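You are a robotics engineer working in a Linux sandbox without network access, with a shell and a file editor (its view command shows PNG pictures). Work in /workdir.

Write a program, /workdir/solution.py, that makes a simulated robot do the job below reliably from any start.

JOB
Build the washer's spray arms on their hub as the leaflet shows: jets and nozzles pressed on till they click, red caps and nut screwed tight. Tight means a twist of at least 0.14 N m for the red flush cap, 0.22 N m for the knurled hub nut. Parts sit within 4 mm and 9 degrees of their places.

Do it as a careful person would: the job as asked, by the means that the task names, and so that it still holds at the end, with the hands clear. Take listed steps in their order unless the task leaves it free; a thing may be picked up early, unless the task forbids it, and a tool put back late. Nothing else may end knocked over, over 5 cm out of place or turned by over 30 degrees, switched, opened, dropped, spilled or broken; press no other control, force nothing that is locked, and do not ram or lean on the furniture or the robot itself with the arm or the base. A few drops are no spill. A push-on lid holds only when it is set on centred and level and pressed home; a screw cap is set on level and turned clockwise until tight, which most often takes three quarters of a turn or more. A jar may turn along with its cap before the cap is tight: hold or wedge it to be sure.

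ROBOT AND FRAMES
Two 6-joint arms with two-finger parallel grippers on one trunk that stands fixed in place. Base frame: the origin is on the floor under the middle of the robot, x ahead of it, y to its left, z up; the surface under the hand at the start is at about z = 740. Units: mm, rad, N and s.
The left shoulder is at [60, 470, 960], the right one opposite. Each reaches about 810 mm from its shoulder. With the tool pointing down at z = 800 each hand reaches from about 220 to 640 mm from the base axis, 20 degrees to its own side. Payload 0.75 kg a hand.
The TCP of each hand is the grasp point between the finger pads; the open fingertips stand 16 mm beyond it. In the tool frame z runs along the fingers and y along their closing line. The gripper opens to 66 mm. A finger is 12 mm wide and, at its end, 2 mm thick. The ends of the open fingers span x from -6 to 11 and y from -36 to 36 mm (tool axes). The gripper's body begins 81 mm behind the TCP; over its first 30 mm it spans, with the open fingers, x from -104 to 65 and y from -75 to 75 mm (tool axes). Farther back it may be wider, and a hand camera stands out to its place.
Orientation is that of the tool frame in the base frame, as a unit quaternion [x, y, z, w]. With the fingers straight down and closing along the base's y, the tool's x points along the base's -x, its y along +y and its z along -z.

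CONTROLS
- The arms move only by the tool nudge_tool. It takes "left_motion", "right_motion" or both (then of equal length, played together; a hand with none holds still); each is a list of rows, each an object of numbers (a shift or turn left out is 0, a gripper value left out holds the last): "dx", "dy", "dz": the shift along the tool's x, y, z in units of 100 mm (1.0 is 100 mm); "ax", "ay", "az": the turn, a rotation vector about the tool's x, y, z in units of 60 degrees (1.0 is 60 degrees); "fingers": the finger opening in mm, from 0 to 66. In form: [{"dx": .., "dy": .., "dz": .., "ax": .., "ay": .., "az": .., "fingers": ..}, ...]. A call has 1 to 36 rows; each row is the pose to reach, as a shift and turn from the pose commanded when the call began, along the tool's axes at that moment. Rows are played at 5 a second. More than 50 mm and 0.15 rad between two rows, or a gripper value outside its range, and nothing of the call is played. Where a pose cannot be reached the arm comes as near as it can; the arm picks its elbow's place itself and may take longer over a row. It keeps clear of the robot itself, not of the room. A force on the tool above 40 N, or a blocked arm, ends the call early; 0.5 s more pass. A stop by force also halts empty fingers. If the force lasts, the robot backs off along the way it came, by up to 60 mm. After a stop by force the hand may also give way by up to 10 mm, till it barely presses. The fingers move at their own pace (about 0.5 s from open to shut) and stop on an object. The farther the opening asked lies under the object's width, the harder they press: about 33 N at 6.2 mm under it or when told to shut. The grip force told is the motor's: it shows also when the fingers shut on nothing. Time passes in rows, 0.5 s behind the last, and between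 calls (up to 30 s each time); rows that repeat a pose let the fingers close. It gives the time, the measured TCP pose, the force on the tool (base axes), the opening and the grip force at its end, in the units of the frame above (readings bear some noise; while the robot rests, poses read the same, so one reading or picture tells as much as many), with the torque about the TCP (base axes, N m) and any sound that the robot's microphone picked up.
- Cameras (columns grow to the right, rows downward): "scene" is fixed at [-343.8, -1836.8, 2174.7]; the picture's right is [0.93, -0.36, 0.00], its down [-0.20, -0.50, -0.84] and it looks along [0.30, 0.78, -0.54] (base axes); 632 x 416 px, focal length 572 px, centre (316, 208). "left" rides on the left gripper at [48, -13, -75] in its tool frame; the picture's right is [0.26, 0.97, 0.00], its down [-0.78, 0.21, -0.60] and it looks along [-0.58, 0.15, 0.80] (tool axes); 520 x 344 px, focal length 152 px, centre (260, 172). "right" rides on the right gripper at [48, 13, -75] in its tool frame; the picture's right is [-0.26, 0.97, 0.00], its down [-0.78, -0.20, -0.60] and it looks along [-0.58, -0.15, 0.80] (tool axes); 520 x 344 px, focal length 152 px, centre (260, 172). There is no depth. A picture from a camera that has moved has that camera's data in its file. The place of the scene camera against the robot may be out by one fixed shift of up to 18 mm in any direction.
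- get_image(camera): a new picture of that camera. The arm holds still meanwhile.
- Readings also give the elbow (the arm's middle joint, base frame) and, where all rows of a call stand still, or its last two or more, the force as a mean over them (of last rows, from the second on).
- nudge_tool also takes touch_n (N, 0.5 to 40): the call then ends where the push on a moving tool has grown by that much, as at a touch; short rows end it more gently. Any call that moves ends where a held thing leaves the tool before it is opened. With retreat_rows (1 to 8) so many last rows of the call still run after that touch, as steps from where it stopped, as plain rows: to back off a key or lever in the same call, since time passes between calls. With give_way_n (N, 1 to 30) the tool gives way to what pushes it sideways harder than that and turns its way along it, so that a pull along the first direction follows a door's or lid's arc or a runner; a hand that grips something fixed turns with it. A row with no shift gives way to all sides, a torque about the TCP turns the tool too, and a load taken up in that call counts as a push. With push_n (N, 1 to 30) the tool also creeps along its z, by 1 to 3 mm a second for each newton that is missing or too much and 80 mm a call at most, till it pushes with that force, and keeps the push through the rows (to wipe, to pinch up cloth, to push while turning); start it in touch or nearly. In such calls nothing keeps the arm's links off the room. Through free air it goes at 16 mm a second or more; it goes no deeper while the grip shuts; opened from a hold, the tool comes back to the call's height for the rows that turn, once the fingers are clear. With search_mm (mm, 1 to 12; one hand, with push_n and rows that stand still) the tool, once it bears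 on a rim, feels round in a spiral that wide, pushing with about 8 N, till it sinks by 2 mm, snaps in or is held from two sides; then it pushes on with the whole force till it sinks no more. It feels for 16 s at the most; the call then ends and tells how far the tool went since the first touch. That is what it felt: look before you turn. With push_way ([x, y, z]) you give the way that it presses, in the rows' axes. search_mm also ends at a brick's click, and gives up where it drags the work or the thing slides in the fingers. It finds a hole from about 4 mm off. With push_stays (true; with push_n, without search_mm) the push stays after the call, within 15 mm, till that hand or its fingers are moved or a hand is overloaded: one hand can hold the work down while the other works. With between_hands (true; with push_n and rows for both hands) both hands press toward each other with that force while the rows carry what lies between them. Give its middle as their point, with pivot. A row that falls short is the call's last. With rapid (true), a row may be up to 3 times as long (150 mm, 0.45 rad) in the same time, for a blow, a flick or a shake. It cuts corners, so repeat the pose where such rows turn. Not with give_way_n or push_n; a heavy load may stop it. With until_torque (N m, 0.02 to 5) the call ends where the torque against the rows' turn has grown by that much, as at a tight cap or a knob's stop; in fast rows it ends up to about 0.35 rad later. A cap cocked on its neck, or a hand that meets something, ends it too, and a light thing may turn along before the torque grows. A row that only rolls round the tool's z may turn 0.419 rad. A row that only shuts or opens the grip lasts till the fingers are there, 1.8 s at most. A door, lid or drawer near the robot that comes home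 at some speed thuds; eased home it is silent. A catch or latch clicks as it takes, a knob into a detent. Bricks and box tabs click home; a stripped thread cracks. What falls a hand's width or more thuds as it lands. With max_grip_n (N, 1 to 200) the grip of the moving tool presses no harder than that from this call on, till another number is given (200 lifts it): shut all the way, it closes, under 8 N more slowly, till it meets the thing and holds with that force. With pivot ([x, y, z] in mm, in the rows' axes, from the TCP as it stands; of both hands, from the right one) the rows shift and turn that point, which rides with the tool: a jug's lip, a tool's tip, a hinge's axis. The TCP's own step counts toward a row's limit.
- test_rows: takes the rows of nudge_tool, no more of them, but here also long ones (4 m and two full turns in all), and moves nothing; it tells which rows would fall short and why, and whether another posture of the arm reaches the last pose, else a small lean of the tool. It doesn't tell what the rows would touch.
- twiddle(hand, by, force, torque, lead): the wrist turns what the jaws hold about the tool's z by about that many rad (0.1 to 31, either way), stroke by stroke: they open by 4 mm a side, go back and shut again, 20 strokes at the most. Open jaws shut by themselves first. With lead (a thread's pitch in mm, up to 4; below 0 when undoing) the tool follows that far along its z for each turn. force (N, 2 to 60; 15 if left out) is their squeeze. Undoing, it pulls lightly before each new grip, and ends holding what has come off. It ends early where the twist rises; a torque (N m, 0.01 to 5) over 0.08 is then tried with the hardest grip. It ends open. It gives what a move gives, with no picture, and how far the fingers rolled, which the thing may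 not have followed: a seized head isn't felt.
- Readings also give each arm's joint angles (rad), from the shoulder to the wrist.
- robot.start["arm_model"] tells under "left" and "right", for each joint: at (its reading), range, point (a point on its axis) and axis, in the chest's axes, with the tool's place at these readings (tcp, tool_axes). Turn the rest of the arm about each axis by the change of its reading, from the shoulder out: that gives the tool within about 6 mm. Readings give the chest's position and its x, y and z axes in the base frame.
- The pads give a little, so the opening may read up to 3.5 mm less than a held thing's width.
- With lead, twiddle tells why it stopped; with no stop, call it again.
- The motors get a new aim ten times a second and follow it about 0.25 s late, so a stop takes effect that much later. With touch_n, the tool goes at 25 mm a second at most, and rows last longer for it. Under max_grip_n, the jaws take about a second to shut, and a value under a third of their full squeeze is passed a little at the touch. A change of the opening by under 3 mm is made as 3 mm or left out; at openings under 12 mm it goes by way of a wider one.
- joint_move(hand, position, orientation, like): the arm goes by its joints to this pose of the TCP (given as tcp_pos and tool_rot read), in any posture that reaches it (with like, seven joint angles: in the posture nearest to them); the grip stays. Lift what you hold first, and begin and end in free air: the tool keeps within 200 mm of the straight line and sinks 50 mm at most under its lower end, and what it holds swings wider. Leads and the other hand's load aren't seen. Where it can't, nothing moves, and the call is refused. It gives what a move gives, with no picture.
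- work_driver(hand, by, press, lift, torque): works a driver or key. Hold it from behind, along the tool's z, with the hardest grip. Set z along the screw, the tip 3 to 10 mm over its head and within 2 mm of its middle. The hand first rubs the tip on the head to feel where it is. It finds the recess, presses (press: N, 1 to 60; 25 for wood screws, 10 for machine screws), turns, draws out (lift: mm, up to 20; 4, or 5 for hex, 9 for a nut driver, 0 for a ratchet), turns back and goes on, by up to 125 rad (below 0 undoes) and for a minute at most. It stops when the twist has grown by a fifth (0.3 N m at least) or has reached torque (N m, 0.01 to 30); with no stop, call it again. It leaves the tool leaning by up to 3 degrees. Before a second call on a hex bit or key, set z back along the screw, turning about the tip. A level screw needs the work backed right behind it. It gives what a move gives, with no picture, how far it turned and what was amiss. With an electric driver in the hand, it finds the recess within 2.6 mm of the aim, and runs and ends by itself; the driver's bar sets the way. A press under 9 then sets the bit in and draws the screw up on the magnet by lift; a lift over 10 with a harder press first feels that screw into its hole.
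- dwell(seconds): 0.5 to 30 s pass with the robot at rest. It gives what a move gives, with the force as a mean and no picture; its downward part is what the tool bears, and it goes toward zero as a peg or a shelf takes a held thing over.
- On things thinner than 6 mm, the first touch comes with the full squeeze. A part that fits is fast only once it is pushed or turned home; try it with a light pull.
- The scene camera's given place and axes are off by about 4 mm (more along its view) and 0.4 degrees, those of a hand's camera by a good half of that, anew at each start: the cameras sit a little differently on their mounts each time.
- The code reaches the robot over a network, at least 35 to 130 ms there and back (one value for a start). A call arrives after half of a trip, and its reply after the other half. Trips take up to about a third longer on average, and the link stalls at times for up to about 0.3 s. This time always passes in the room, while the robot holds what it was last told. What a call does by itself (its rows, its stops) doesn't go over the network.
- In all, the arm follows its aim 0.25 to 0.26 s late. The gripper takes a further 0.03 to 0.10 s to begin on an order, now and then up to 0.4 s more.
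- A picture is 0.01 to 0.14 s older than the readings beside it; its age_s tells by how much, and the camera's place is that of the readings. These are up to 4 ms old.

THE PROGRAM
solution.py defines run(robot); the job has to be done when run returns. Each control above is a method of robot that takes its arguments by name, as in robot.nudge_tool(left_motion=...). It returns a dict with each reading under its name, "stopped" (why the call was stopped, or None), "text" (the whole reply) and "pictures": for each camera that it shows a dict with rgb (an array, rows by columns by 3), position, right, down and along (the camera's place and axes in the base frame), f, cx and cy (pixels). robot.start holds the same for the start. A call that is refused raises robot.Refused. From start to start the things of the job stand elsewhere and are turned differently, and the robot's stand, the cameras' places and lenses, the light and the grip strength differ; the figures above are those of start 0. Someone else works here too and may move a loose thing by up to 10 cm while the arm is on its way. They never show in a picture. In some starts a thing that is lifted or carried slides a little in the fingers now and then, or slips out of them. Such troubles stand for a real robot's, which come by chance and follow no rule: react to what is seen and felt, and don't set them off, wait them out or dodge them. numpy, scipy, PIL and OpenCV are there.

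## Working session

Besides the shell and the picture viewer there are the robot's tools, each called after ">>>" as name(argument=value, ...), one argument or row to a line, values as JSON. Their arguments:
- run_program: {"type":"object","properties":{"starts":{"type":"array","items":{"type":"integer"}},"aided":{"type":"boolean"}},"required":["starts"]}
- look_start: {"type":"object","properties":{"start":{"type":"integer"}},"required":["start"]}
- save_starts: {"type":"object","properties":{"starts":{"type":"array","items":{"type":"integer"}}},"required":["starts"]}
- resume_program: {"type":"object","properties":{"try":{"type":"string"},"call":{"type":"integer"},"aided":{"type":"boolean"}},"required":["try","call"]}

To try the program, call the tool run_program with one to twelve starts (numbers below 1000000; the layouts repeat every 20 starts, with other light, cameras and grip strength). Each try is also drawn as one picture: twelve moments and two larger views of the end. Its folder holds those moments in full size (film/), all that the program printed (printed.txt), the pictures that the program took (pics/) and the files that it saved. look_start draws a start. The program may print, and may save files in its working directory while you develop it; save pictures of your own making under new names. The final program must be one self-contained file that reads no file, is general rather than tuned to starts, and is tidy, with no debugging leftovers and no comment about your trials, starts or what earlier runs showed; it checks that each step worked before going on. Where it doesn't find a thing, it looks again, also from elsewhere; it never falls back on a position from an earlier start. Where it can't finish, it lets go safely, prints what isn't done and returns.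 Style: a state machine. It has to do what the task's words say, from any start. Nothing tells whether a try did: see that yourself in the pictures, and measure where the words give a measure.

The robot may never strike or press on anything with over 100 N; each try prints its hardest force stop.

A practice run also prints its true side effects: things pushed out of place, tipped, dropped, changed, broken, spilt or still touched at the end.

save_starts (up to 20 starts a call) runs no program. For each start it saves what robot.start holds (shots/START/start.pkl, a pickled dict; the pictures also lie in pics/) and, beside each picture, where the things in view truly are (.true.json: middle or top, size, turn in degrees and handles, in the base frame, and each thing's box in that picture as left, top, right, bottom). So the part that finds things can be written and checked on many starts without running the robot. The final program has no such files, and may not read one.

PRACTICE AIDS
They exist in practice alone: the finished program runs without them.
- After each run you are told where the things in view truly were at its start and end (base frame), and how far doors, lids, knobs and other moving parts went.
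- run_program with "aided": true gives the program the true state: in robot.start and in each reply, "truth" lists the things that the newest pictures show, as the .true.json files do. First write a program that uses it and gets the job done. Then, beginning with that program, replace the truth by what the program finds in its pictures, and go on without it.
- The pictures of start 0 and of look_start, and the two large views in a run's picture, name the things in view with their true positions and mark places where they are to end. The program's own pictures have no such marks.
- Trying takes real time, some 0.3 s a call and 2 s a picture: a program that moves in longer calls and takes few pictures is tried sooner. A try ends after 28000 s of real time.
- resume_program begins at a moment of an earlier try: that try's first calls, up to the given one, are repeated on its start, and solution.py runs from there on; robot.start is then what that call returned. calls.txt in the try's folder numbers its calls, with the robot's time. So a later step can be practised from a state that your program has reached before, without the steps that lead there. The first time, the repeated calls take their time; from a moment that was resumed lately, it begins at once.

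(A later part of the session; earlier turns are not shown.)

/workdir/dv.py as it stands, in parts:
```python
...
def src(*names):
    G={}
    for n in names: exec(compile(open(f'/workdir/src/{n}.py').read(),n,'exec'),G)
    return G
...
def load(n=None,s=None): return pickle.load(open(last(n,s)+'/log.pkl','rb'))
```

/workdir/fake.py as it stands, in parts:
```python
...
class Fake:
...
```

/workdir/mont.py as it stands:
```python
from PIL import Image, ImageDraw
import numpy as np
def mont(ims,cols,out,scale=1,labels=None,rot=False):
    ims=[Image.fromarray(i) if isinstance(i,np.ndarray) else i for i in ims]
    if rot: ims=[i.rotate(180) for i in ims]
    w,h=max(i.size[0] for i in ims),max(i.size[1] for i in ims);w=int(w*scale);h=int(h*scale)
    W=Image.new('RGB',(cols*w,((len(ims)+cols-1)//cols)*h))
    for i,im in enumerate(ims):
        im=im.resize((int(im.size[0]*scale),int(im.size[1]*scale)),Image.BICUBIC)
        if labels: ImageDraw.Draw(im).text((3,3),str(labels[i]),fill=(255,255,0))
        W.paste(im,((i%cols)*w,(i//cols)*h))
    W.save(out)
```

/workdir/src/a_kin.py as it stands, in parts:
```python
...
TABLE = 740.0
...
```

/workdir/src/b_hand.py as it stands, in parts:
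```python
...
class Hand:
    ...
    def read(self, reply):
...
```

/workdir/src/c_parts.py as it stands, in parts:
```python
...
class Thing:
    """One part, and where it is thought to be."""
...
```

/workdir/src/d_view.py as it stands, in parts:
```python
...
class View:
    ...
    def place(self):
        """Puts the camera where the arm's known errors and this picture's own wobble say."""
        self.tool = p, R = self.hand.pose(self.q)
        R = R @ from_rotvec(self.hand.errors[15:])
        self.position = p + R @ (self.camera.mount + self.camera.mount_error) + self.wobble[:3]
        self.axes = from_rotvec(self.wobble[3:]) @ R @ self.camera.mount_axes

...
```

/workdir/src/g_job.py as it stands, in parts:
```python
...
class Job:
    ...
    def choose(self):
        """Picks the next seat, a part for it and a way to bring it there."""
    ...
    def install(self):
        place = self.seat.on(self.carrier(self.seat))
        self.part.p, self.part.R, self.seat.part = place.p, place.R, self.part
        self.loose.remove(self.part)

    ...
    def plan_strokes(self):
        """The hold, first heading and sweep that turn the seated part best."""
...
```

```bash
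cd /workdir && cat src/e_survey.py src/f_plan.py
```

```text
# ---------------------------------------------------------------- finding things

def find_plate(view):
    """Where one picture puts the hub's black plate: a dark square on a light ground."""
    xs, ys = np.arange(280, 700, 3.0), np.arange(-400, 400, 3.0)
    image, sharpness = view.ground(TABLE + 5, xs, ys)
    seen = (sharpness > 0.2).astype("f4")
    dark = (image.mean(2) < 0.45) * seen
    x, y = np.meshgrid(*[np.arange(-78, 79, 3.0)] * 2)
    square = np.maximum(abs(x), abs(y))
    shares, covers = [], []
    for zone in ((square < 51) & (np.hypot(x, y) > 40), square > 63):
        dark_part, cover = (cv2.filter2D(a, -1, zone.astype("f4") / zone.sum(), borderType=cv2.BORDER_CONSTANT)
                            for a in (dark, seen))
        shares.append(dark_part / (cover + 0.03))
        covers.append(cover)
    score = (shares[0] - 1.5 * shares[1]) * (np.minimum(*covers) > 0.6)
    row, column = np.unravel_index(np.argmax(score), score.shape)
    return np.array([xs[column], ys[row], TABLE]) if score[row, column] > 0.45 else None


def clusters(points, radius):
    """Middles of the groups among points, with their counts, the fullest first."""
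    points, groups = np.array(points).reshape(-1, 3), []
    while len(points):
        near = np.linalg.norm(points[:, None] - points, axis=2) < radius
        group = near[np.argmax(near.sum(1))]
        groups.append((np.median(points[group], 0), group.sum()))
        points = points[~group]
    return groups


def on_bench(p, hub):
    return -235 < p[0] - hub.p[0] < 290 and abs(p[1] - hub.p[1]) < 560 and not (
        p[0] - hub.p[0] > 255 and abs(p[1] - hub.p[1]) < 260)


def calibrate(hands, views):
    """Works out both arms' errors and the hub's place from pictures of the hub and the coloured parts."""
    sightings = {view: p for view in views for p in [find_plate(view)] if p is not None}
    if not sightings:
        raise Setback("the hub was not found")
    hub = Thing(HUB, clusters(list(sightings.values()), 45)[0][0])
    close = [view for view, p in sightings.items() if norm(p - hub.p) < 60]
    if min(sum(view.hand is hand for view in close) for hand in hands) < 3:
        raise Setback("the hub was seen too seldom")
    loose = spread(20, 10, 0.04, 0.03)
    for view in close:
        view.wobble = np.r_[hub.p - sightings[view], 0, 0, 0]
        adjust([view], [hub], (6, 5, 4, 3, 2), [spread(1e-3, 1e-3)], [loose])
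    for slack in (0.1, 0.01, 0.001):
        adjust(close, [hub], (4, 3), [spread(20, 1e-3, 0.03)], [WOBBLE + loose * slack] * len(close), hands)
    for view in views:
        view.place()
    for radius, reaches in ((20, (5, 4, 3)), (8, (3, 2, 2, 1.5))):
        parts = [Thing(kind, p) for kind in (JET, NOZZLE, CAP, SPACER)
                 for p, count in clusters([p for view in views for p in view.spots(kind, TABLE)], radius)
                 if count > 1 and on_bench(p, hub)]
        adjust(views, [hub] + parts, reaches, [spread(20, 1e-3, 0.03)] + [spread(10, 1e-3)] * len(parts), None, hands)
    return hub


def find_outlines(views, kind, low, high, z=TABLE):
    """Places in a rectangle where the pictures agree on the outline of a part's top, best first."""
    cell = 3.0 if kind.long else 1.5
    margin = kind.length / 2 + 5
    xs, ys = (np.arange(a - margin, b + margin, cell) for a, b in zip(low, high))
    top = kind.pieces[0].top
    field, total = np.zeros((len(ys), len(xs)), complex), 0.02
    for view in views:
        image, sharpness = view.ground(z + top, xs, ys)
        slope = (cv2.Sobel(image, -1, 1, 0) + 1j * cv2.Sobel(image, -1, 0, 1)) ** 2
        direction = slope.mean(2)
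        weight = cv2.erode(np.minimum(sharpness, 1.0), np.ones((3, 3))) ** 3
        field, total = field + weight * direction / (abs(direction) + 0.2 ** 2), total + weight
    field /= total
    walls = [piece for piece in kind.pieces if isinstance(piece, Wall) and piece.top == top]
    half = int(margin / cell)
    best, best_yaw = np.zeros(field.shape), np.zeros(field.shape)
    for yaw in np.arange(0, math.pi, rad(2)) if kind.long else [0.0]:
        kernel, turn = np.zeros((2 * half + 1,) * 2, complex), np.exp(1j * yaw)
        for wall in walls:
            at = (wall.line @ [1, 1j]) * turn / cell + half * (1 + 1j)
            np.add.at(kernel, (np.round(at.imag).astype(int), np.round(at.real).astype(int)),
                      (wall.outward[:, :2] @ [1, 1j] * turn) ** 2)
        kernel /= abs(kernel).sum()
        score = sum(cv2.filter2D(part(field).astype("f4"), -1, part(kernel).astype("f4"), borderType=cv2.BORDER_CONSTANT)
                    for part in (np.real, np.imag))
        best_yaw, best = np.where(score > best, yaw, best_yaw), np.maximum(score, best)
    best = best[half:-half, half:-half]
    found = []
    while len(found) < 8 and best.max() > 0.15:
        row, column = np.unravel_index(np.argmax(best), best.shape)
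        found.append(Thing(kind, (xs[column + half], ys[row + half], z), best_yaw[row + half, column + half]))
        found[-1].match = best.max()
        cv2.circle(best, (int(column), int(row)), int(kind.width * 0.75 / cell), 0, -1)
    return found


def sight(views, thing):
    """Fits a part lying on the bench to pictures taken near it; False if it is not there."""
    seen = Thing(thing.kind, thing.p, thing.yaw)
    snap(views[:1], seen, 8, 0.05 * seen.kind.long)
    adjust(views, [seen], (3, 2, 1.5), [spread(4, 0.7, 0.05 if seen.kind.long else 1e-5)], wobbles_of(views))
    thing.match = seen.match
    if seen.match > 0.5:
        thing.p, thing.R = seen.p, seen.R
    return seen.match > 0.5


def wobbles_of(views):
    """The last picture is the measure, since the hand goes on from there."""
    return [WOBBLE * 0.5] * (len(views) - 1) + [WOBBLE * 0.02]


def measure_carrier(views, carrier, hub):
    """The hub, or an arm on it, as pictures taken over one of its seats show it."""
    seen = Thing(carrier.kind, carrier.p, carrier.yaw)
    if carrier is hub:
        adjust(views, [seen], (2.5, 2, 1.5), [spread(0.7, 0.5, 0.003)], wobbles_of(views))
        return seen
    snap(views[:1], seen, 1.0, 0.09)
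    adjust(views, [seen], (3, 2, 1.5), [spread(1.2, 0.8, 0.05, 0.004)], wobbles_of(views))
    if seen.match < 0.4:
        raise Setback(f"the {carrier.kind.name} is not seen on the hub")
    return seen


def take_stock(views, hub, known, wanted):
    """Finds on the bench as many parts of each kind as wanted lists, apart from the known ones."""
    found = []
    low, high = hub.p[:2] + [-230, -550], hub.p[:2] + [290, 550]
    for kind in (WASH_ARM, RINSE_ARM, JET, NOZZLE, CAP, SPACER, RING, NUT):
        if kind not in wanted:
            continue
        if kind.colour:
            spots = [p for view in views for p in view.spots(kind, TABLE)]
            candidates = [Thing(kind, p) for p, _ in clusters(spots, 9)]
        else:
            candidates = find_outlines(views, kind, low, high)
        least = 0.55 if kind.long else 0.25
        taken = 0
        for thing in candidates:
            if taken == wanted.count(kind) or not on_bench(thing.p, hub) or not (kind.colour or thing.match > least):
                continue
            if gaps(thing.p[None], blocks_of([hub] + [other for other in known + found if other.p[2] < TABLE + 5]))[0].min() < 4:
                continue
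            adjust(views, [thing], (3, 2, 1.5), [spread(4, 1e-3, 0.05 if kind.long else 1e-5)], [WOBBLE * 1e-3] * len(views))
            if thing.match > 0.5:
                found.append(thing)
                taken += 1
    return found


# ---------------------------------------------------------------- choosing grips

TILTS = [rad(t) for t in (0, 12, 24, 35, 44, 50, 55)]
SWINGS = [rad(s) for s in (0, 15, -15, 30, -30, 45, -45, 60, -60, 80, -80, 100, -100, 125, -125, 150, -150)]


def grid(xs, ys, zs):
    return np.array(list(itertools.product(xs, ys, zs)), float)


def finger_points():
    """Points on one finger; y counts from its inner face."""
    sections = []
    for z in (16, 10, 3, -5, -14, -24, -35, -47, -60):
        back, front, outer = (np.interp(-z, (-16, 0, 20, 38, 62), sizes) for sizes in (
            (-1, -6, -14, -28, -28), (8.6, 11, 16, 28, 28), (2.5, 9.5, 18, 27, 30)))
        sections.append(grid(np.linspace(back, front, 3 if z > -10 else 5), np.linspace(0, outer, 2 if z > -10 else 3), [z]))
    return np.vstack(sections)


FINGER = finger_points()
GRIPPER = np.vstack([
    grid((-20, -7, 7, 20), np.linspace(-76, 76, 13), [-73]), grid((-20, 20), np.linspace(-76, 76, 13), [-96]),
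    *[grid([x], (-24, -12, 0, 12, 24), [z]) for x, z in ((33, -85), (45, -75), (55, -69), (66, -79), (52, -92))],
    grid(np.linspace(-115, -35, 6), (-30, -15, 0, 15, 30), [-95]),
    grid([25], (-35, -18, 0, 18, 35), np.linspace(-110, -240, 9))])


@functools.lru_cache(maxsize=None)
def hand_points(opening):
    finger = FINGER + [0, opening / 2, 0]
    return np.vstack([finger, finger * [1, -1, 1], GRIPPER])


class Hold:
    """How a part sits in a hand: its place and its axes in the tool frame."""

    def __init__(self, hand, kind, tilt):
        self.hand, self.kind, self.tilt = hand, kind, tilt
        R = tool_axes(0, tilt)
        lowest = 16 * math.cos(tilt) + max(8.6 * math.sin(tilt), -math.sin(tilt))
        self.p, self.R = R.T @ [(R @ PAD)[0], 0, -kind.grip_height - lowest], R.T

    def tool_pose(self, p, heading):
        """Where the tool is when the part stands upright at p."""
        R = rot_z(heading) @ self.R.T
        return p - R @ self.p, R

    def part_pose(self, p, R):
        return p + R @ self.p, R @ self.R

    def cost(self, p, heading, blocks, lift):
        """How awkward it is to have the part at p, coming straight down from lift above it."""
        tcp, R = self.tool_pose(p, heading)
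        low = self.hand.angles(tcp, R)
        high = low if low is None else self.hand.angles(tcp + UP * lift, R, low[3])
        if high is None or low[4] * high[4] < 0 or min(abs(low[4]), abs(high[4])) < 0.2:
            return math.inf
        level, upright = gaps(hand_points(self.kind.jaws) @ R.T + tcp, blocks)
        clearance = np.hypot(np.maximum(level, 0), 3 * np.maximum(upright, 0)).min()
        if clearance < 3:
            return math.inf
        return ((max(0, 16 - clearance) / 5) ** 2 + (wrap(heading - self.hand.azimuth(p)) / 1.2) ** 2
                + (max(0, 0.8 - high[2]) / 0.3) ** 2 + (max(0, 0.5 - abs(low[4])) / 0.25) ** 2
                + (low[3] / 1.5) ** 2 + (self.tilt / 0.7) ** 2)

    def best_heading(self, place, blocks, lift=30.0, sweep=0.0):
        """Cost and heading of the best way to have the part at a place, and to turn it clockwise by sweep."""
        blocks = blocks[gaps(place.p[None], blocks)[0][0] < 260]
        azimuth = self.hand.azimuth(place.p)
        headings = (place.yaw, place.yaw + math.pi) if self.kind.long else [azimuth + swing for swing in SWINGS]
        best = math.inf, azimuth
        for heading in headings:
            cost = 0.0
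            for turned in np.linspace(0, sweep, math.ceil(sweep / 0.4) + 1):
                cost = max(cost, self.cost(place.p, heading - turned, blocks, lift))
                if cost >= best[0]:
                    break
            best = min(best, (cost, heading))
        return best


class Move(NamedTuple):
    """One way to take a part from where it is to a place."""
    cost: float
    hold: Hold = None
    pick_heading: float = 0.0
    place: Thing = None
    place_heading: float = 0.0


def cheapest(moves):
    return min(moves, key=lambda move: move.cost, default=Move(math.inf))


class Options:
    """For each hand and tilt, the best way to have a part at one place."""

    def __init__(self, hands, place, blocks, lift=30.0, sweep=0.0):
        self.place, self.ways = place, {}
        for hand in hands:
            if norm((place.p - shoulder(hand.side))[:2]) < 790:
                for tilt in TILTS:
                    self.ways[hand, tilt] = Hold(hand, place.kind, tilt).best_heading(place, blocks, lift, sweep)

    def cost(self):
        return min((cost for cost, _ in self.ways.values()), default=math.inf)

    def move_to(self, goal):
        return cheapest(Move(cost + goal.ways[key][0], Hold(key[0], self.place.kind, key[1]), heading,
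                             goal.place, goal.ways[key][1]) for key, (cost, heading) in self.ways.items() if key in goal.ways)
```

```bash
cd /workdir && cat src/g_job.py src/x_rec.py
```

```text
# ---------------------------------------------------------------- the job

# Poses of the left hand (x, y, z, heading, tilt) that show the hub and its half of the bench.
SURVEY_POSES = ((330, 120, 960, -60, 0), (400, 60, 940, -30, 20), (380, -40, 930, -80, 30), (470, 120, 920, -95, 45),
                (470, 160, 960, -70, 5), (560, 110, 930, -25, 35), (430, 180, 920, 5, 45), (570, 300, 950, -60, 10),
                (620, 450, 940, 10, 15), (450, 360, 960, 40, 0), (450, 560, 960, -10, -10), (310, 480, 960, 30, -5),
                (300, 280, 950, -20, -15))
SEARCH_STEPS = [(0, 0)] + [(r * math.cos(a), r * math.sin(a)) for r, count in ((1.4, 6), (2.8, 10))
                           for a in np.arange(count) * 2 * math.pi / count]
ATTEMPTS = 6


class Seat:
    """A place in the assembly: on the hub, or along the arm that sits in the seat host."""

    def __init__(self, kind, height, entry, host=None, offset=0.0, turn=0.0):
        self.kind, self.height, self.entry = kind, height, entry
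        self.host, self.offset, self.turn = host, offset, turn
        self.part, self.done, self.failures = None, False, 0

    def on(self, carrier):
        return Thing(self.kind, carrier.at([self.offset, 0, self.height]), carrier.yaw + self.turn)


def leaflet():
    """The seats in the order in which the leaflet fills them."""
    wash, rinse = Seat(WASH_ARM, 39, SHAFT_TOP, turn=math.pi / 2), Seat(RINSE_ARM, 89, SHAFT_TOP)
    return [Seat(RING, 30, SHAFT_TOP), wash, *[Seat(JET, 24, 33, wash, x) for x in JET_PEGS],
            *[Seat(CAP, 24, 33, wash, x) for x in CAP_STUDS], Seat(SPACER, 63, SHAFT_TOP), rinse,
            *[Seat(NOZZLE, 16, 24, rinse, x) for x in NOZZLE_PEGS], Seat(RING, 105, SHAFT_TOP), Seat(NUT, 114, STUD_TOP)]


class Job:
    """The state machine. Each state is a method that returns the next state, or None at the end."""

    def __init__(self, robot):
        self.robot = robot
        self.hands = [Hand(robot, "left"), Hand(robot, "right")]
        self.cameras = {hand: Camera(hand) for hand in self.hands}
        self.hand = self.hands[0]
        self.seats = leaflet()
        self.seat = self.seats[0]
        self.hub, self.loose = None, []
        self.part = self.move = self.hold = None

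    def run(self):
        state = self.survey
        while state:
            try:
                state = state()
            except (Setback, self.robot.Refused) as trouble:
                print(f"{self.seat.kind.name}: {trouble}")
                state = self.recover

    # ------------------------------------------------------------ what is where

    def carrier(self, seat):
        return seat.host.part if seat.host else self.hub

    def straight_place(self, seat):
        return seat.on(seat.host.on(self.hub) if seat.host else self.hub)

    def mounted(self):
        return [seat.part for seat in self.seats if seat.part]

    def obstacles(self, without=None):
        """The blocks that a hand has to keep clear of: parts, hub, leaflet and the robot's own stand."""
        stand = [(0, 0, 1, 0, 185, 650, 0, 840)]
        if self.hub is None:
            return np.array(stand + [(600, 0, 1, 0, 400, 800, 0, TABLE + STUD_TOP)], float)
        x, y = self.hub.p[:2]
        card = [(x + 350 + back, y, 1, 0, 100, 270, 0, TABLE + top) for back, top in ((0, 60), (35, 130), (70, 200), (105, 280))]
        things = [thing for thing in [self.hub] + self.loose + self.mounted() if thing is not without]
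        return np.vstack([blocks_of(things), card, stand])

    # ------------------------------------------------------------ getting about

    def go(self, p, R, **options):
        """Takes the working hand to a pose, no higher over the bench than it has to."""
        points = hand_points(66)[::3]
        if self.hold:
            points = np.vstack([points, self.hold.kind.underside @ self.hold.R.T + self.hold.p])
        blocks = self.obstacles(self.part if self.hold else None)

        def shortfall(tcp, axes):
            level, upright = gaps(points @ axes.T + tcp, blocks)
            lowest = (points @ axes[2]).min() + tcp[2]
            return max(0.0, TABLE + 35 - lowest, (22 - upright - 3 * np.maximum(level - 35, 0)).max())

        self.hand.travel(self.hand.within_reach(p, R), R, shortfall, **options)

    def park(self):
        self.go(np.array([300.0, 520.0 * self.hand.side, 1000.0]), tool_axes(0, 0))

    def use(self, hand):
        if hand is not self.hand:
            self.park()
            self.hand = hand

    def shoot(self):
        return self.cameras[self.hand].shoot()

    def carry(self, p, heading, **options):
        self.hand.line(*self.hold.tool_pose(p, heading), **options)

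    def held_at(self):
        return self.hold.part_pose(*self.hand.pose())[0]

    def let_go(self):
        """Opens the fingers and draws them up past the part."""
        kind, self.hold = self.hold.kind, None
        self.hand.relax(rest=0)
        self.hand.set_fingers(kind.jaws)
        p, R = self.hand.goal
        self.hand.line(self.hand.within_reach(p + UP * (kind.height + 12), R), step=8)

    # ------------------------------------------------------------ states

    def survey(self):
        views = []
        for self.hand in self.hands:
            self.hand.anchor()
            self.hand.set_fingers(66, 1)
            self.park()
        for hand in self.hands[::-1]:
            self.use(hand)
            own = []
            for x, y, z, heading, tilt in SURVEY_POSES:
                self.go(np.array([x, y * hand.side, z], float), tool_axes(rad(heading) * hand.side, rad(tilt)), rest=2)
                own.append(self.shoot())
            self.cameras[hand].learn_white(own)
            self.cameras[hand].learn_mount(own[:6])
            views += own
        self.hub = calibrate(self.hands, views)
        for hand in self.hands:
            hand.goal = hand.pose()
        self.loose = take_stock(views, self.hub, [], [seat.kind for seat in self.seats])
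        return self.choose

    def choose(self):
        """Picks the next seat, a part for it and a way to bring it there."""
        self.seat = seat = next((seat for seat in self.seats if not seat.done), None)
        if seat is None:
            self.seat = self.seats[-1]
            return self.finish
        if seat.kind.long and self.clear_the_way():
            return self.fetch
        parts = [part for part in self.loose if part.kind is seat.kind]
        if not parts:
            raise Setback("none is in sight")
        lift = max(seat.entry + 20 - seat.height, 30)
        goal = Options(self.hands, seat.on(self.carrier(seat)), self.obstacles(), lift, rad(45) * (seat.kind in (CAP, NUT)))
        picks = {part: Options(self.hands, part, self.obstacles(part)) for part in parts}
        moves = {part: picks[part].move_to(goal) for part in parts}
        self.part = min(parts, key=lambda part: (moves[part].cost, picks[part].cost()))
        self.move = moves[self.part]
        if self.move.cost > 14 + goal.cost():
            self.move = cheapest([self.move, self.by_way_of_bench(picks[self.part], goal)])
        if self.move.cost == math.inf:
            raise Setback("no hand can bring it to its place")
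        return self.fetch

    def free_places(self, part):
        """Places on the bench with room for a part, also once both arms are on the hub."""
        others = [thing for thing in [self.hub] + self.loose if thing is not part]
        arms = [self.straight_place(seat) for seat in self.seats if seat.kind.long and seat.kind is not part.kind]
        places = []
        for x, y in itertools.product(np.arange(-185, 130, 35), np.arange(-400, 401, 40)):
            for yaw in np.arange(0, math.pi, rad(15)) if part.kind.long else [0.0]:
                place = Thing(part.kind, self.hub.at([x, y, 0]), yaw)
                rim = place.at(part.kind.underside) - self.hub.p
                if rim[:, 0].max() < 220 and abs(rim[:, 1]).max() < 500 and norm(place.p - part.p) > 30:
                    above = self.mounted() if part.kind.long else arms
                    place.match = min(room_around(place, others), room_around(place, above), 45)
                    places += [place] * (place.match > 14)
        return places

    def by_way_of_bench(self, pick, goal=None):
        """A move that puts a part down where it is easy to take, for goal if one is given."""
        takers = [hand for (hand, _), (cost, _) in (goal or pick).ways.items() if cost < (goal or pick).cost() + 2]
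        givers = [hand for (hand, _), (cost, _) in pick.ways.items() if cost < pick.cost() + 2]

        def unhandiness(place):
            reach = [min(self.wrist_reach(hand, place) for hand in hands or self.hands) for hands in (givers, takers)]
            return max(*reach, 430) - 2 * place.match

        moves = []
        for place in sorted(self.free_places(pick.place), key=unhandiness)[:24 if pick.place.kind.long else 6]:
            there = Options(self.hands, place, self.obstacles(pick.place))
            move = pick.move_to(there)
            moves.append(move._replace(cost=move.cost + 4 + (there.move_to(goal).cost if goal else there.cost())))
        return cheapest(moves)

    @staticmethod
    def wrist_reach(hand, place):
        """How far from the shoulder the wrist is when the hand, somewhat tilted, takes a part."""
        away = (place.p - shoulder(hand.side))[:2]
        if not place.kind.long:
            return norm(away) - 110
        return min(norm(away + sign * 110 * place.R[:2, 0]) for sign in (1, -1))

    def clear_the_way(self):
        """Plans to move a loose part that would be out of reach once the next arm is on the hub."""
        arm = self.straight_place(self.seat)
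        for part in self.loose:
            if part.kind is not arm.kind and room_around(part, [arm]) < 70:
                blocks = np.vstack([self.obstacles(part), arm.blocks()])
                if room_around(part, [arm]) < 8 or Options(self.hands, part, blocks).cost() > 8:
                    self.part, self.move = part, self.by_way_of_bench(Options(self.hands, part, self.obstacles(part)))
                    if self.move.cost < math.inf:
                        return True
        return False

    def fetch(self):
        """Looks at the part from two heights, takes it and lifts it."""
        part, hold, hand = self.part, self.move.hold, self.move.hold.hand
        kind, planned = part.kind, Thing(part.kind, part.p, part.yaw)
        self.use(hand)

        def heading():
            turned = wrap(part.yaw - planned.yaw, math.pi) if kind.long else 0.0
            return self.move.pick_heading + turned

        views = []
        for height in (kind.height + 55, kind.height + 14):
            self.go(*hold.tool_pose(part.p + UP * height, heading()), fingers=kind.jaws, rest=2) if not views else \
                hand.line(*hold.tool_pose(part.p + UP * height, heading()), rest=2)
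            views.append(self.shoot())
            if not sight(views, part):
                self.loose.remove(part)
                return self.search
            if norm(part.p - planned.p) > 8 or abs(heading() - self.move.pick_heading) > 0.1:
                return self.choose
        hand.line(*hold.tool_pose(part.p + UP * 5, heading()), step=6)
        hand.line(*hold.tool_pose(part.p, heading()), step=3)
        hand.settle(1.0, 3)
        hand.set_fingers(0, 5)
        if not kind.width - 4 < hand.opening < kind.width + 1.5:
            raise Setback(f"the fingers shut to {hand.opening:.0f} mm")
        tcp, R = hand.pose()
        hold.p = R.T @ (part.p - tcp) * [1, 0, 1]
        self.hold = hold
        hand.relax(rest=0)
        hand.line(hand.goal[0] + UP * 15, step=5, rest=0)
        return self.put_down if self.move.place.p[2] < TABLE + 5 else self.line_up

    def look_at_load(self):
        """Takes a picture, reads from it how the part sits in the fingers, and blanks the part out."""
        view, hold = self.shoot(), self.hold
        tcp, R = view.tool
        part = Thing(hold.kind, tcp)
        part.p, part.R = hold.part_pose(tcp, R)
        axes = block_diag(R, R)
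        doubt = axes @ np.diag(np.array([1.2, 0.5, 2.0, 0.015, 0.05, 0.015]) ** 2) @ axes.T
        adjust([view], [part], (6, 4, 3, 2, 1.5), [doubt], [WOBBLE * 1e-4])
        if part.match < 0.4:
            raise Setback("it does not sit in the fingers as it should")
        hold.p, hold.R = R.T @ (part.p - tcp), R.T @ part.R
        view.mask(part.at(hold.kind.hull))
        return view

    def put_down(self):
        place, heading = self.move.place, self.move.place_heading
        self.go(*self.hold.tool_pose(place.p + UP * 25, heading), rest=2)
        self.look_at_load()
        self.carry(place.p + UP * 5, heading, step=6)
        self.carry(place.p - UP * 1.5, heading, step=2, free=False)
        self.part.p, self.part.R = np.r_[self.held_at()[:2], TABLE], rot_z(heading)
        self.let_go()
        return self.choose

    def line_up(self):
        """Looks at the seat from two heights and centres the part over it."""
        seat, hand, heading = self.seat, self.hand, self.move.place_heading
        carrier = self.carrier(seat)
        local = Thing(carrier.kind, carrier.p, carrier.yaw)
        top = (seat.entry if seat.host else STUD_TOP) - seat.height
        views = []
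        for height in (42, 14):
            p, R = self.hold.tool_pose(seat.on(local).p + UP * (top + height), heading)
            self.go(p, R, rest=2) if not views else hand.line(hand.within_reach(p, R), R, rest=2)
            views.append(self.look_at_load())
            local = measure_carrier(views, carrier, self.hub)
        if seat.host:
            carrier.R = local.R
        self.place = seat.on(local)
        return {JET: self.press, NOZZLE: self.press, CAP: self.start_thread, NUT: self.start_thread}.get(seat.kind, self.slide_on)

    def enter(self, depth):
        """Lowers the part over the top of its seat by depth, feeling round if it lands on the rim."""
        seat, heading = self.seat, self.move.place_heading
        mouth = self.place.p + UP * (seat.entry - seat.height)
        for step in SEARCH_STEPS:
            over = mouth + [*step, 0]
            self.carry(over + UP * 4, heading, step=4)
            self.hand.settle(0.6)
            self.carry(over - UP * depth, heading, step=2, rest=2, free=False)
            if self.held_at()[2] < mouth[2] - 0.45 * depth:
                self.place.p[:2] = over[:2]
                return
        raise Setback("it does not go on")

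    def slide_on(self):
        """Leads a ring, an arm or the spacer down the shaft."""
        heading, bottom = self.move.place_heading, self.place.p
        self.enter(9)
        for _ in range(12):
            z = self.held_at()[2]
            if z < bottom[2] + 2:
                break
            self.carry(np.r_[bottom[:2], max(z - 14, bottom[2] - 1.5)], heading, step=3.5, free=False)
            if self.held_at()[2] > z - 1.5:
                break
        self.let_go()
        self.install()
        seen = Thing(self.part.kind, self.part.p, self.part.yaw)
        adjust([self.shoot()], [seen], (5, 3, 2, 1.5), [spread(1, 3, 0.04 if seen.kind.long else 1e-5)])
        self.part.R = seen.R
        self.seat.done = True
        return self.choose

    def install(self):
        place = self.seat.on(self.carrier(self.seat))
        self.part.p, self.part.R, self.seat.part = place.p, place.R, self.part
        self.loose.remove(self.part)

    def bear_down(self, newtons, heading, lead=0.5, turn=0.0):
        """Pushes the held part onto its seat, following the arm as it tips, and turns it clockwise by turn."""
        place, seat = self.place, self.seat
        lever = np.r_[(place.p - self.hub.p)[:2], 0]
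        z = max(self.held_at()[2] - lead, place.p[2] - 4 - 0.13 * abs(seat.offset))
        tip = np.clip((place.p[2] + 1 - z) / (abs(seat.offset) - 10), 0, 0.11) if seat.host else 0.0
        tipped = from_rotvec(np.cross(UP, lever) / (norm(lever) + 1e-9) * tip)
        pivot = np.r_[self.hub.p[:2], place.p[2] - 8]
        poses = []
        for turned in np.linspace(0, turn, math.ceil(turn / 0.1) + 1)[turn > 0:]:
            R = tipped @ self.hold.tool_pose(place.p, heading - turned)[1]
            poses.append((np.r_[(pivot + tipped @ (place.p - pivot))[:2], z] - R @ self.hold.p, R))
        self.hand.follow(poses, push=-tipped @ UP * newtons, rest=2, free=False, way=None if turn else [0, 1, 0, 0, 0, 0])

    def press(self):
        """Presses a jet or a nozzle on till it clicks."""
        hand, heading, place = self.hand, self.move.place_heading, self.place
        self.carry(place.p + UP * (self.seat.entry - self.seat.height + 4), heading, step=4)
        hand.settle(0.6)
        self.carry(place.p + UP, heading, step=2, free=False)
        hand.heard = ""
        for newtons in (3, 3, 3, 3, 7, 11, 15, 19, 23, 27):
            self.bear_down(newtons, heading, 2.0 if newtons == 3 else 0.5)
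            if "snap" in hand.heard:
                break
        else:
            raise Setback("it did not click")
        self.straighten(heading)
        self.install()
        self.seat.done = True
        return self.choose

    def straighten(self, heading):
        """Leads an arm back, by the part held on it, to lie level and straight, and lets go."""
        self.carry(self.place.p, heading, step=3, free=False)
        straight = self.straight_place(self.seat).p
        across = self.seat.host.on(self.hub).R[:, 1]
        self.carry(self.place.p + across * (across @ (straight - self.place.p)), heading, step=3, free=False)
        self.seat.host.part.R = self.seat.host.on(self.hub).R
        self.let_go()

    def start_thread(self):
        """Sets a cap or the nut on its stud and gives it a first turn."""
        heading = self.move.place_heading
        self.enter(7)
        self.bear_down(6, heading, 1.0)
        self.bear_down(6, heading, 1.0, rad(45))
        self.seated = self.held_at()[2]
        self.let_go()
        self.install()
        return self.tighten

    def plan_strokes(self):
        """The hold, first heading and sweep that turn the seated part best."""
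        place, blocks = self.seat.on(self.carrier(self.seat)), self.obstacles(self.seat.part)
        plans = []
        for sweep in (rad(150), rad(100), rad(50)):
            for (hand, tilt), (cost, heading) in Options(self.hands, place, blocks, 20, sweep).ways.items():
                plans.append((cost + 6 / sweep + (hand is not self.hand), Hold(hand, place.kind, tilt), heading, sweep))
        cost, *plan = min(plans, key=lambda plan: plan[0])
        if cost == math.inf:
            raise Setback("no hand can turn it")
        return plan

    def tighten(self):
        """Turns a cap or the nut stroke by stroke till the fingers slip on it."""
        seat = self.seat
        hold, first, sweep = self.plan_strokes()
        hand, carrier = hold.hand, self.carrier(seat)
        self.use(hand)
        self.go(*hold.tool_pose(seat.part.p + UP * 50, first), fingers=seat.kind.jaws, rest=2)
        self.place = seat.on(measure_carrier([self.shoot()], carrier, self.hub))
        piece, twists = rad(25), []
        proud = 7.0 if seat.kind is NUT else 1.0
        heading = first
        while len(twists) * piece < 2 * math.pi * (11 if seat.kind is NUT else 7):
            grip_at = self.place.p + UP * max(0.0, proud - len(twists) * piece / (2 * math.pi) * 1.25)
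            if twists:
                hand.relax(rest=0, fingers=seat.kind.jaws)
                hand.set_fingers(seat.kind.jaws, 1)
                hand.follow([hold.tool_pose(grip_at, h) for h in np.linspace(heading, first, math.ceil((first - heading) / 0.12) + 1)])
            else:
                hand.line(*hold.tool_pose(grip_at, first), step=6)
            hand.settle(1.2, 2)
            hand.set_fingers(0, 2)
            if abs(hand.opening - seat.kind.width + 1) > 3:
                raise Setback(f"the fingers shut to {hand.opening:.0f} mm")
            self.hold, heading = hold, first
            for _ in range(round(sweep / piece)):
                self.bear_down(5, heading, 1.0, piece)
                heading -= piece
                twists.append(hand.torque[2])
                if twists[-1] > 0.22:
                    break
            self.hold = None
            self.twists = twists
            if len(twists) > 8 and np.mean(twists[-5:]) > 0.24 and min(twists[-5:]) > 0.15:
                self.hold = hold
                self.straighten(heading) if seat.host else self.let_go()
                seat.done = True
                return self.choose
        raise Setback("it does not get tight")

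    def search(self):
        """Looks for a part that is not where it was."""
        near = self.part.p
        views = []
        for swing in (0, 50, -50):
            R = tool_axes(self.hand.azimuth(near) + rad(swing), rad(10))
            self.go(np.r_[near[:2], TABLE + 190] - 60 * rot_z(yaw_tilt(R)[0])[:, 0], R, fingers=66, rest=2)
            views.append(self.shoot())
        found = take_stock(views, self.hub, self.loose + self.mounted(), [self.part.kind])
        if not found:
            raise Setback("it was not found again")
        self.loose += found
        return self.choose

    def recover(self):
        return self.finish

    def finish(self):
        if self.hold:
            self.let_go()
        self.park()
        missing = [seat.kind.name for seat in self.seats if not seat.done]
        print("Not done: " + ", ".join(missing) if missing else "The spray arms are built.")


def run(robot):
    Job(robot).run()


# ---- development only
import pickle, time
np.set_printoptions(precision=2, suppress=True, linewidth=170)
LOG = []
class Recorder:
    def __init__(s, robot):
        s.r = robot; s.start = robot.start; s.Refused = robot.Refused; LOG.append(('start', {}, robot.start))
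    def __getattr__(s, name):
        def call(**kw):
            try: rep = getattr(s.r, name)(**kw)
            except s.r.Refused as e:
                LOG.append((name, kw, str(e))); raise
            LOG.append((name, kw, rep)); return rep
        return call
NOTES = []
def note(tag, **kw): NOTES.append((len(LOG) - 1, tag, kw))
_run = run
def run(robot):
    try: _run(Recorder(robot))
    finally: pickle.dump((LOG, NOTES), open('log.pkl', 'wb'))
```

```bash
cd /workdir && cat dv.py fake.py tv.py tv3.py lay.py && ls runs && cat src/t_survey.py
```

```text
import sys,pickle,glob,time
from mont import mont
def src(*names):
    G={}
    for n in names: exec(compile(open(f'/workdir/src/{n}.py').read(),n,'exec'),G)
    return G
import numpy as np, cv2
np.set_printoptions(precision=2, suppress=True, linewidth=170)
def last(n=None,s=None):
    return sorted(glob.glob('/workdir/runs/%s_start%s'%('%03d'%n if n else '*','*' if s is None else s)))[-1]
def load(n=None,s=None): return pickle.load(open(last(n,s)+'/log.pkl','rb'))
# an ideal kinematic stand-in, to catch errors before a real try
import pickle, numpy as np
from scipy.spatial.transform import Rotation as Rot
class Fake:
    class Refused(Exception): pass
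    def __init__(s,G,start=0):
        s.G=G; s.start=pickle.load(open(f'/workdir/shots/{start}/start.pkl','rb')); s.rep=dict(s.start); s.n=0; s.rows=0
        s.q={n:np.array(s.start[n+'_joint angles'])[[0,1,3,4,5,6]] for n in('left','right')}
    def put(s,n,p,R):
        sd=1 if n=='left' else -1; q=s.G['inverse'](sd,p,R,s.q[n][3]); assert q is not None,(p,); s.q[n]=q
        s.rep.update({n+'_tcp_pos':p,n+'_tool_rot':Rot.from_matrix(R).as_quat(),n+'_joint angles':np.insert(q,2,0)})
    def nudge_tool(s,**kw):
        s.n+=1
        for n in('left','right'):
            if n+'_motion' in kw:
                p,R=s.G['forward'](1 if n=='left' else -1,s.q[n]); s.rows+=len(kw[n+'_motion'])
                for r in kw[n+'_motion']: s.put(n,p+R@np.array([r['dx'],r['dy'],r['dz']])*100,R@Rot.from_rotvec(np.array([r['ax'],r['ay'],r['az']])*np.pi/3).as_matrix())
        return dict(s.rep)
    def joint_move(s,hand,position,orientation): s.put(hand,np.array(position),Rot.from_quat(orientation).as_matrix()); return dict(s.rep)
    def get_image(s,camera): return dict(s.rep)
from dv import *
class R0: pass
def setup(G,n,s):
    L,N=load(n,s); r=R0(); r.start=L[0][2]
    H={k:G['Hand'](r,k) for k in('left','right')}; C={k:G['Camera'](H[k]) for k in H}; V=[]; T={}
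    for name,kw,rep in L[1:]:
        if name=='get_image':
            k=kw['camera']; V.append(G['View'](C[k],rep['pictures'][k])); V[-1].raw=rep['pictures'][k]['rgb']; V[-1].truth=rep.get('truth')
            for t in rep.get('truth',[]): T[(t['name'],tuple(t['centre']))]=t
        elif isinstance(rep,dict):
            for h in H.values(): h.read(rep)
    for k in C:
        v=[x for x in V if x.camera is C[k]][:13]; C[k].learn_white(v); C[k].learn_mount(v[:6])
        for x in V: x.place(); x.mask_fingers()
    return H,C,V,list(T.values())
def draw(v,things,sc=2,mask=False):
    im=cv2.resize(v.raw,None,fx=sc,fy=sc,interpolation=cv2.INTER_CUBIC)
    if mask: m=cv2.resize(v.hidden,None,fx=sc,fy=sc,interpolation=cv2.INTER_NEAREST); im[m>0,2]+=50
    for t in things:
        for X,n,c in v.edges(t):
            for u,d in zip(v.project(X)[0]*sc,n): cv2.circle(im,tuple(np.int32(u*16-8)),6,(255,0,255),-1,cv2.LINE_AA,4)
    return im
def near(T,t):
    key={'red cap':'red flush cap','white ring':'white thrust ring','hub nut':'knurled hub nut','wash arm':'grey wash arm','rinse arm':'black rinse arm'}.get(t.kind.name,t.kind.name)
    c=[x for x in T if x['name']==key]
    return min(c,key=lambda x:np.linalg.norm(np.array(x['centre'][:2])-t.p[:2])) if c else None
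def rigid(A,B):
    a,b=A.mean(0),B.mean(0); A0,B0=A-a,B-b; th=np.arctan2((A0[:,0]*B0[:,1]-A0[:,1]*B0[:,0]).sum(),(A0*B0).sum()); R=np.array([[np.cos(th),-np.sin(th)],[np.sin(th),np.cos(th)]])
    return (lambda X:(X-a)@R.T+b),th
if __name__=='__main__':
    G=src('a_kin','b_hand','c_parts','d_view','e_survey')
    for s in map(int,sys.argv[2:]):
        t0=time.time(); H,C,V,T=setup(G,int(sys.argv[1]),s); t1=time.time()
        hub,parts=G['calibrate'](list(H.values()),V)
        A=np.array([t.p[:2] for t in parts]); B=np.array([near(T,t)['centre'][:2] for t in parts]); ok=np.linalg.norm(A-B,axis=1)<25; f,th=rigid(A[ok],B[ok]); e=np.linalg.norm(f(A)-B,axis=1)
        print(s,'t %.1f %.1f'%(t1-t0,time.time()-t1),'hub',f(hub.p[:2]),'%.2f'%np.degrees(hub.yaw+th),'m %.2f'%hub.match,'n',len(parts),'err',np.round(e,1),'shift',(A-B)[ok].mean(0),'wob',np.std([v.wobble for v in V],0)*[1,1,1,1e3,1e3,1e3])
        if len(sys.argv)==3:
            for k in H: print(np.degrees(H[k].errors[:6]),H[k].errors[6:10]*1e3,H[k].errors[10:13],H[k].errors[13:]*1e3,C[k].mount_error,C[k].white)
            mont([draw(v,[hub]+parts,2,True)[:520] for v in V[:4]+V[13:17]],2,'v/a.png',0.8,rot=True)
from tv import *
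G=src('a_kin','b_hand','c_parts','d_view','e_survey','f_plan','g_job')
n=int(sys.argv[1])
for s in map(int,sys.argv[2:]):
    H,C,V,T=setup(G,n,s); t1=time.time(); hub=G['calibrate'](list(H.values()),V); t2=time.time()
    parts=G['take_stock'](V,hub,[],[x.kind for x in G['leaflet']()])
    A=np.array([t.p[:2] for t in parts]); B=np.array([near(T,t)['centre'][:2] for t in parts]); ok=np.linalg.norm(A-B,axis=1)<25; f,th=rigid(A[ok],B[ok]); e=np.linalg.norm(f(A)-B,axis=1)
    print(s,'hub',f(hub.p[:2]).round(),'n',len(parts),ok.sum(),'err %.1f %.1f'%(np.median(e),e[ok].max()),' '.join('%s %.1f/%.2f'%(t.kind.name.split()[0],x,t.match) for t,x in zip(parts,e) if not t.kind.colour),'t %.1f %.1f'%(t2-t1,time.time()-t2))
    pickle.dump((f(hub.p[:2]),[(t.kind.name,f(t.p[:2]),t.yaw) for t in parts]),open(f'v/lay{s}.pkl','wb'))
import json,glob
for s in range(20):
    d={}
    for c in ['scene','left','right']:
        for t in json.load(open(f'shots/{s}/pics/000_{c}.true.json'))['things']:
            d[(t['name'],tuple(t['centre']))]=t
    out={}
    for (n,c),t in d.items():
        out.setdefault(n,[]).append((int(c[0]),int(c[1]))+((int(t['yaw']),) if 'arm' in n else ())+(('T',t['tilt']) if t['tilt'] else ()))
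    print(s,' '.join(f"{n.split()[-1] if 'arm' not in n else n.split()[1]}:{v}" for n,v in out.items()).replace(', ',','))
002_start1
003_start0
004_start0
005_start0
006_start0
006_start15
006_start9
007_start0
008_start0
009_start0
010_start0
011_start0
012_start0
013_start0
014_start0
015_start0
016_start0
017_start0
018_start0
019_start0
020_start0
021_start0
021_start1
021_start2
021_start3
021_start4
021_start5
021_start6
021_start7
021_start8
021_start9
VIEWS = [(330,120,960,-60,0),(400,60,940,-30,20),(380,-40,930,-80,30),(470,120,920,-95,45),(470,160,960,-70,5),(560,110,930,-25,35),(430,180,920,5,45),
 (570,300,950,-60,10),(620,450,940,10,15),(450,360,960,40,0),(450,560,960,-10,-10),(310,480,960,30,-5),(300,280,950,-20,-15)]
def run(robot):
    H=[Hand(robot,n) for n in('left','right')]
    def park(h): h.travel(np.array([300,520.*h.side,1000]),tool_axes(0,0),fingers=66)
    for h in H: h.anchor(); park(h)
    for h in H:
        for x,y,z,yaw,tilt in VIEWS:
            h.travel(np.array([x,y*h.side,z],float),tool_axes(rad(yaw)*h.side,rad(tilt)),rest=2); robot.get_image(camera=h.name); note('view',side=h.side,q=h.q,miss=h.miss())
        park(h); print(h.friction*1e3,h.bias*1e3,np.round([norm(n[2]['miss']) for n in NOTES[-13:]],1))
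```

View /workdir/start0/pics/000_scene.png

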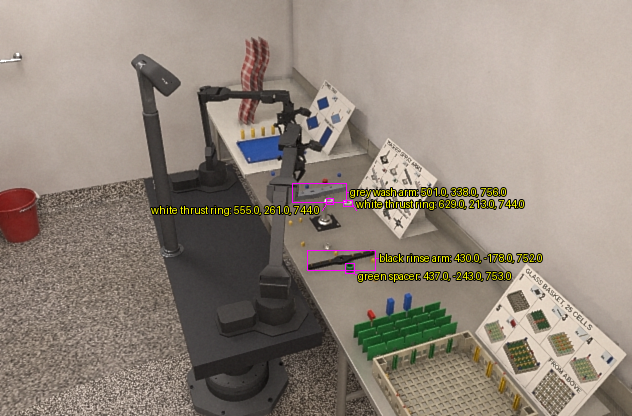

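```bash
cd /workdir && cat > tplan.py <<'EOF'
from dv import *
from fake import Fake
G=src('a_kin','b_hand','c_parts','d_view','e_survey','f_plan','g_job')
globals().update({k:G[k] for k in G if not k.startswith('__')})
K={k.name:k for k in (JET,NOZZLE,CAP,SPACER,RING,NUT,WASH_ARM,RINSE_ARM)}
for s in map(int,sys.argv[1:]):
    hub,parts=pickle.load(open(f'v/lay{s}.pkl','rb'))
    J=Job(Fake(G,s)); J.hub=Thing(HUB,[*hub,TABLE]); J.loose=[Thing(K[n],[*p,TABLE],y) for n,p,y in parts]
    out=[];t0=time.time();tm=0
    for i in range(60):
        t1=time.time()
        try: st=J.choose()
        except Setback as e: out.append('FAIL %s %s'%(J.seat.kind.name,e)); break
        tm=max(tm,time.time()-t1)
        if st==J.finish: break
        m=J.move; tag='%s:%s%d(%.0f)'%(J.part.kind.name.split()[0 if J.part.kind.long else 1][:3],m.hold.hand.name[0].upper(),round(np.degrees(m.hold.tilt)),m.cost)
        if m.place.p[2]<TABLE+5:
            J.part.p=m.place.p.copy(); J.part.R=m.place.R; tag='>'+tag
        else:
            J.install(); J.seat.done=True
            if J.seat.kind in(CAP,NUT):
                h,f,sw=J.plan_strokes(); tag+='[%s%d,%d]'%(h.hand.name[0].upper(),round(np.degrees(h.tilt)),round(np.degrees(sw)))
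        out.append(tag)
    print(s,hub.round(),'t %.0f max %.1f'%(time.time()-t0,tm),' '.join(out))
EOF
python3 tplan.py 0 1 2 3 4 5 6 7 8 9
```

```text
Traceback (most recent call last):
  File "/workdir/tplan.py", line 12, in <module>
    try: st=J.choose()
            ~~~~~~~~^^
  File "g_job", line 160, in choose
  File "g_job", line 190, in by_way_of_bench
  File "g_job", line 177, in free_places
TypeError: can't multiply sequence by non-int of type 'numpy.bool'
```

```bash
cd /workdir && python3 - <<'EOF'
import re
s=open('src/g_job.py').read()
s=s.replace("""                    places += [place] * (place.match > 14)
""","""                    if place.match > 14:
                        places.append(place)
""")
open('src/g_job.py','w').write(s)
EOF
python3 tplan.py 0 1 2 3 4 5 6 7 8 9
```

```text
Traceback (most recent call last):
  File "/workdir/tplan.py", line 12, in <module>
    try: st=J.choose()
            ~~~~~~~~^^
  File "g_job", line 155, in choose
  File "f_plan", line 106, in __init__
  File "f_plan", line 78, in best_heading
  File "f_plan", line 62, in cost
ValueError: zero-size array to reduction operation minimum which has no identity
```

```bash
cd /workdir && sed -i 's/3 \* np.maximum(upright, 0)).min()/3 * np.maximum(upright, 0)).min(initial=99)/' src/f_plan.py && python3 tplan.py 0 1 2 3 4 5 6 7 8 9
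```

```text
0 [471. 100.] t 7 max 1.2 rin:L24(5) was:L0(1) jet:L0(1) jet:L12(2) jet:L0(1) jet:L24(2) cap:L0(1)[L0,150] cap:L35(3)[R12,150] spa:R44(3) >rin:R12(10) rin:L0(1) noz:L24(2) noz:L12(2) noz:L12(2) noz:R35(3) noz:R24(2) noz:R24(2) rin:L0(2) nut:L24(2)[L0,150]
1 [420.  50.] t 8 max 0.6 rin:R35(6) >noz:L12(8) was:L0(0) jet:L12(1) jet:L12(2) jet:L0(1) jet:L24(3) cap:L0(1)[L0,150] cap:L35(4)[R0,150] spa:L0(0) >noz:L24(9) rin:R35(3) noz:L35(3) noz:R35(3) noz:R35(3) noz:R12(3) noz:L12(4) noz:L44(6) rin:L0(3) nut:L24(2)[L0,150]
2 [471. -51.] t 10 max 0.9 rin:L24(5) >jet:R0(4) >noz:L44(7) >cap:L12(4) was:L35(3) jet:L12(2) jet:R0(1) jet:L12(2) jet:L44(9) cap:L0(1)[L0,150] >cap:L0(5) cap:R0(1)[R0,150] spa:L24(2) >noz:R0(4) rin:R50(8) noz:R35(3) noz:R24(2) noz:R24(2) noz:R12(1) noz:R0(1) noz:R12(2) rin:L44(5) nut:R12(2)[R12,100]
3 [470.   0.] t 7 max 0.8 rin:L24(5) was:L24(1) jet:L12(2) jet:L24(6) jet:L12(3) >jet:L24(13) jet:R12(1) cap:L0(1)[L0,150] >cap:L35(7) cap:R0(1)[R0,150] spa:R24(1) rin:R35(5) noz:R44(4) noz:R35(3) noz:R24(2) noz:R12(1) noz:R0(1) noz:R0(2) rin:R50(6) nut:R35(4)[L35,100]
4 [470.   0.] t 7 max 0.8 rin:L24(5) >spa:R0(4) >nut:L0(4) was:L24(2) jet:L12(1) jet:R12(1) jet:L0(1) jet:L35(4) cap:L0(1)[L0,150] >cap:L0(5) cap:R0(1)[R0,150] spa:R24(2) rin:R24(2) noz:R44(4) noz:L35(3) noz:R24(2) noz:R12(1) noz:R12(1) noz:R50(6) rin:R24(3) nut:R24(2)[L35,100]
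5 [470. -50.] t 7 max 0.5 rin:R24(5) was:L35(3) jet:L12(2) jet:R12(1) jet:L12(1) jet:L44(9) cap:L0(1)[L0,150] cap:R0(1)[R0,150] spa:R24(3) >noz:R50(9) rin:R55(6) noz:R35(3) noz:R24(2) noz:R12(2) noz:R0(1) noz:R12(1) noz:R12(2) rin:L35(5) nut:R12(2)[R12,100]
6 [520. -50.] t 9 max 0.8 rin:R24(5) >noz:R0(4) >spa:L12(4) >nut:R0(4) was:L50(5) jet:L24(2) jet:R35(3) jet:L12(2) >jet:L0(5) jet:R12(1) cap:L12(2)[L12,150] >cap:L0(6) cap:R12(2)[R0,150] spa:R24(1) >rin:R35(8) rin:R24(2) noz:R44(4) noz:R35(3) noz:R24(2) noz:R12(1) noz:R24(2) noz:R24(2) rin:R35(4) nut:R24(3)[R24,100]
7 [470. 100.] t 9 max 1.0 rin:L24(5) >spa:L24(5) was:L0(1) jet:L0(1) jet:L12(2) jet:L0(1) jet:L12(2) cap:L0(1)[L0,150] cap:L24(3)[R12,150] spa:L24(1) >noz:L35(6) >rin:R12(7) rin:L0(1) noz:L24(2) noz:L24(2) noz:L12(1) noz:L0(1) noz:L24(2) noz:R24(2) rin:L12(3) nut:R44(5)[L0,150]
8 [470. -50.] t 9 max 0.9 rin:R24(5) >noz:R0(4) >cap:L0(4) was:L44(4) jet:L12(2) jet:R12(1) jet:L12(1) jet:L44(9) cap:L0(1)[L0,150] >cap:L0(7) cap:R0(1)[R0,150] spa:L50(7) >rin:R44(14) rin:R12(1) noz:R35(3) noz:R24(2) noz:R12(2) noz:R0(1) noz:R0(1) noz:R0(1) rin:R24(3) nut:R12(1)[R12,100]
9 [470.  -0.] t 8 max 0.7 rin:L24(5) >noz:R0(4) >noz:L0(4) was:L24(2) jet:L12(1) jet:R12(1) jet:R35(3) jet:R35(3) cap:L0(1)[L0,150] >cap:L35(8) cap:R0(1)[R0,150] spa:R24(2) rin:R24(2) noz:R44(4) noz:R35(3) noz:R24(2) noz:L12(1) noz:R12(1) noz:R0(1) rin:L24(4) nut:R35(2)[L35,100]
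```

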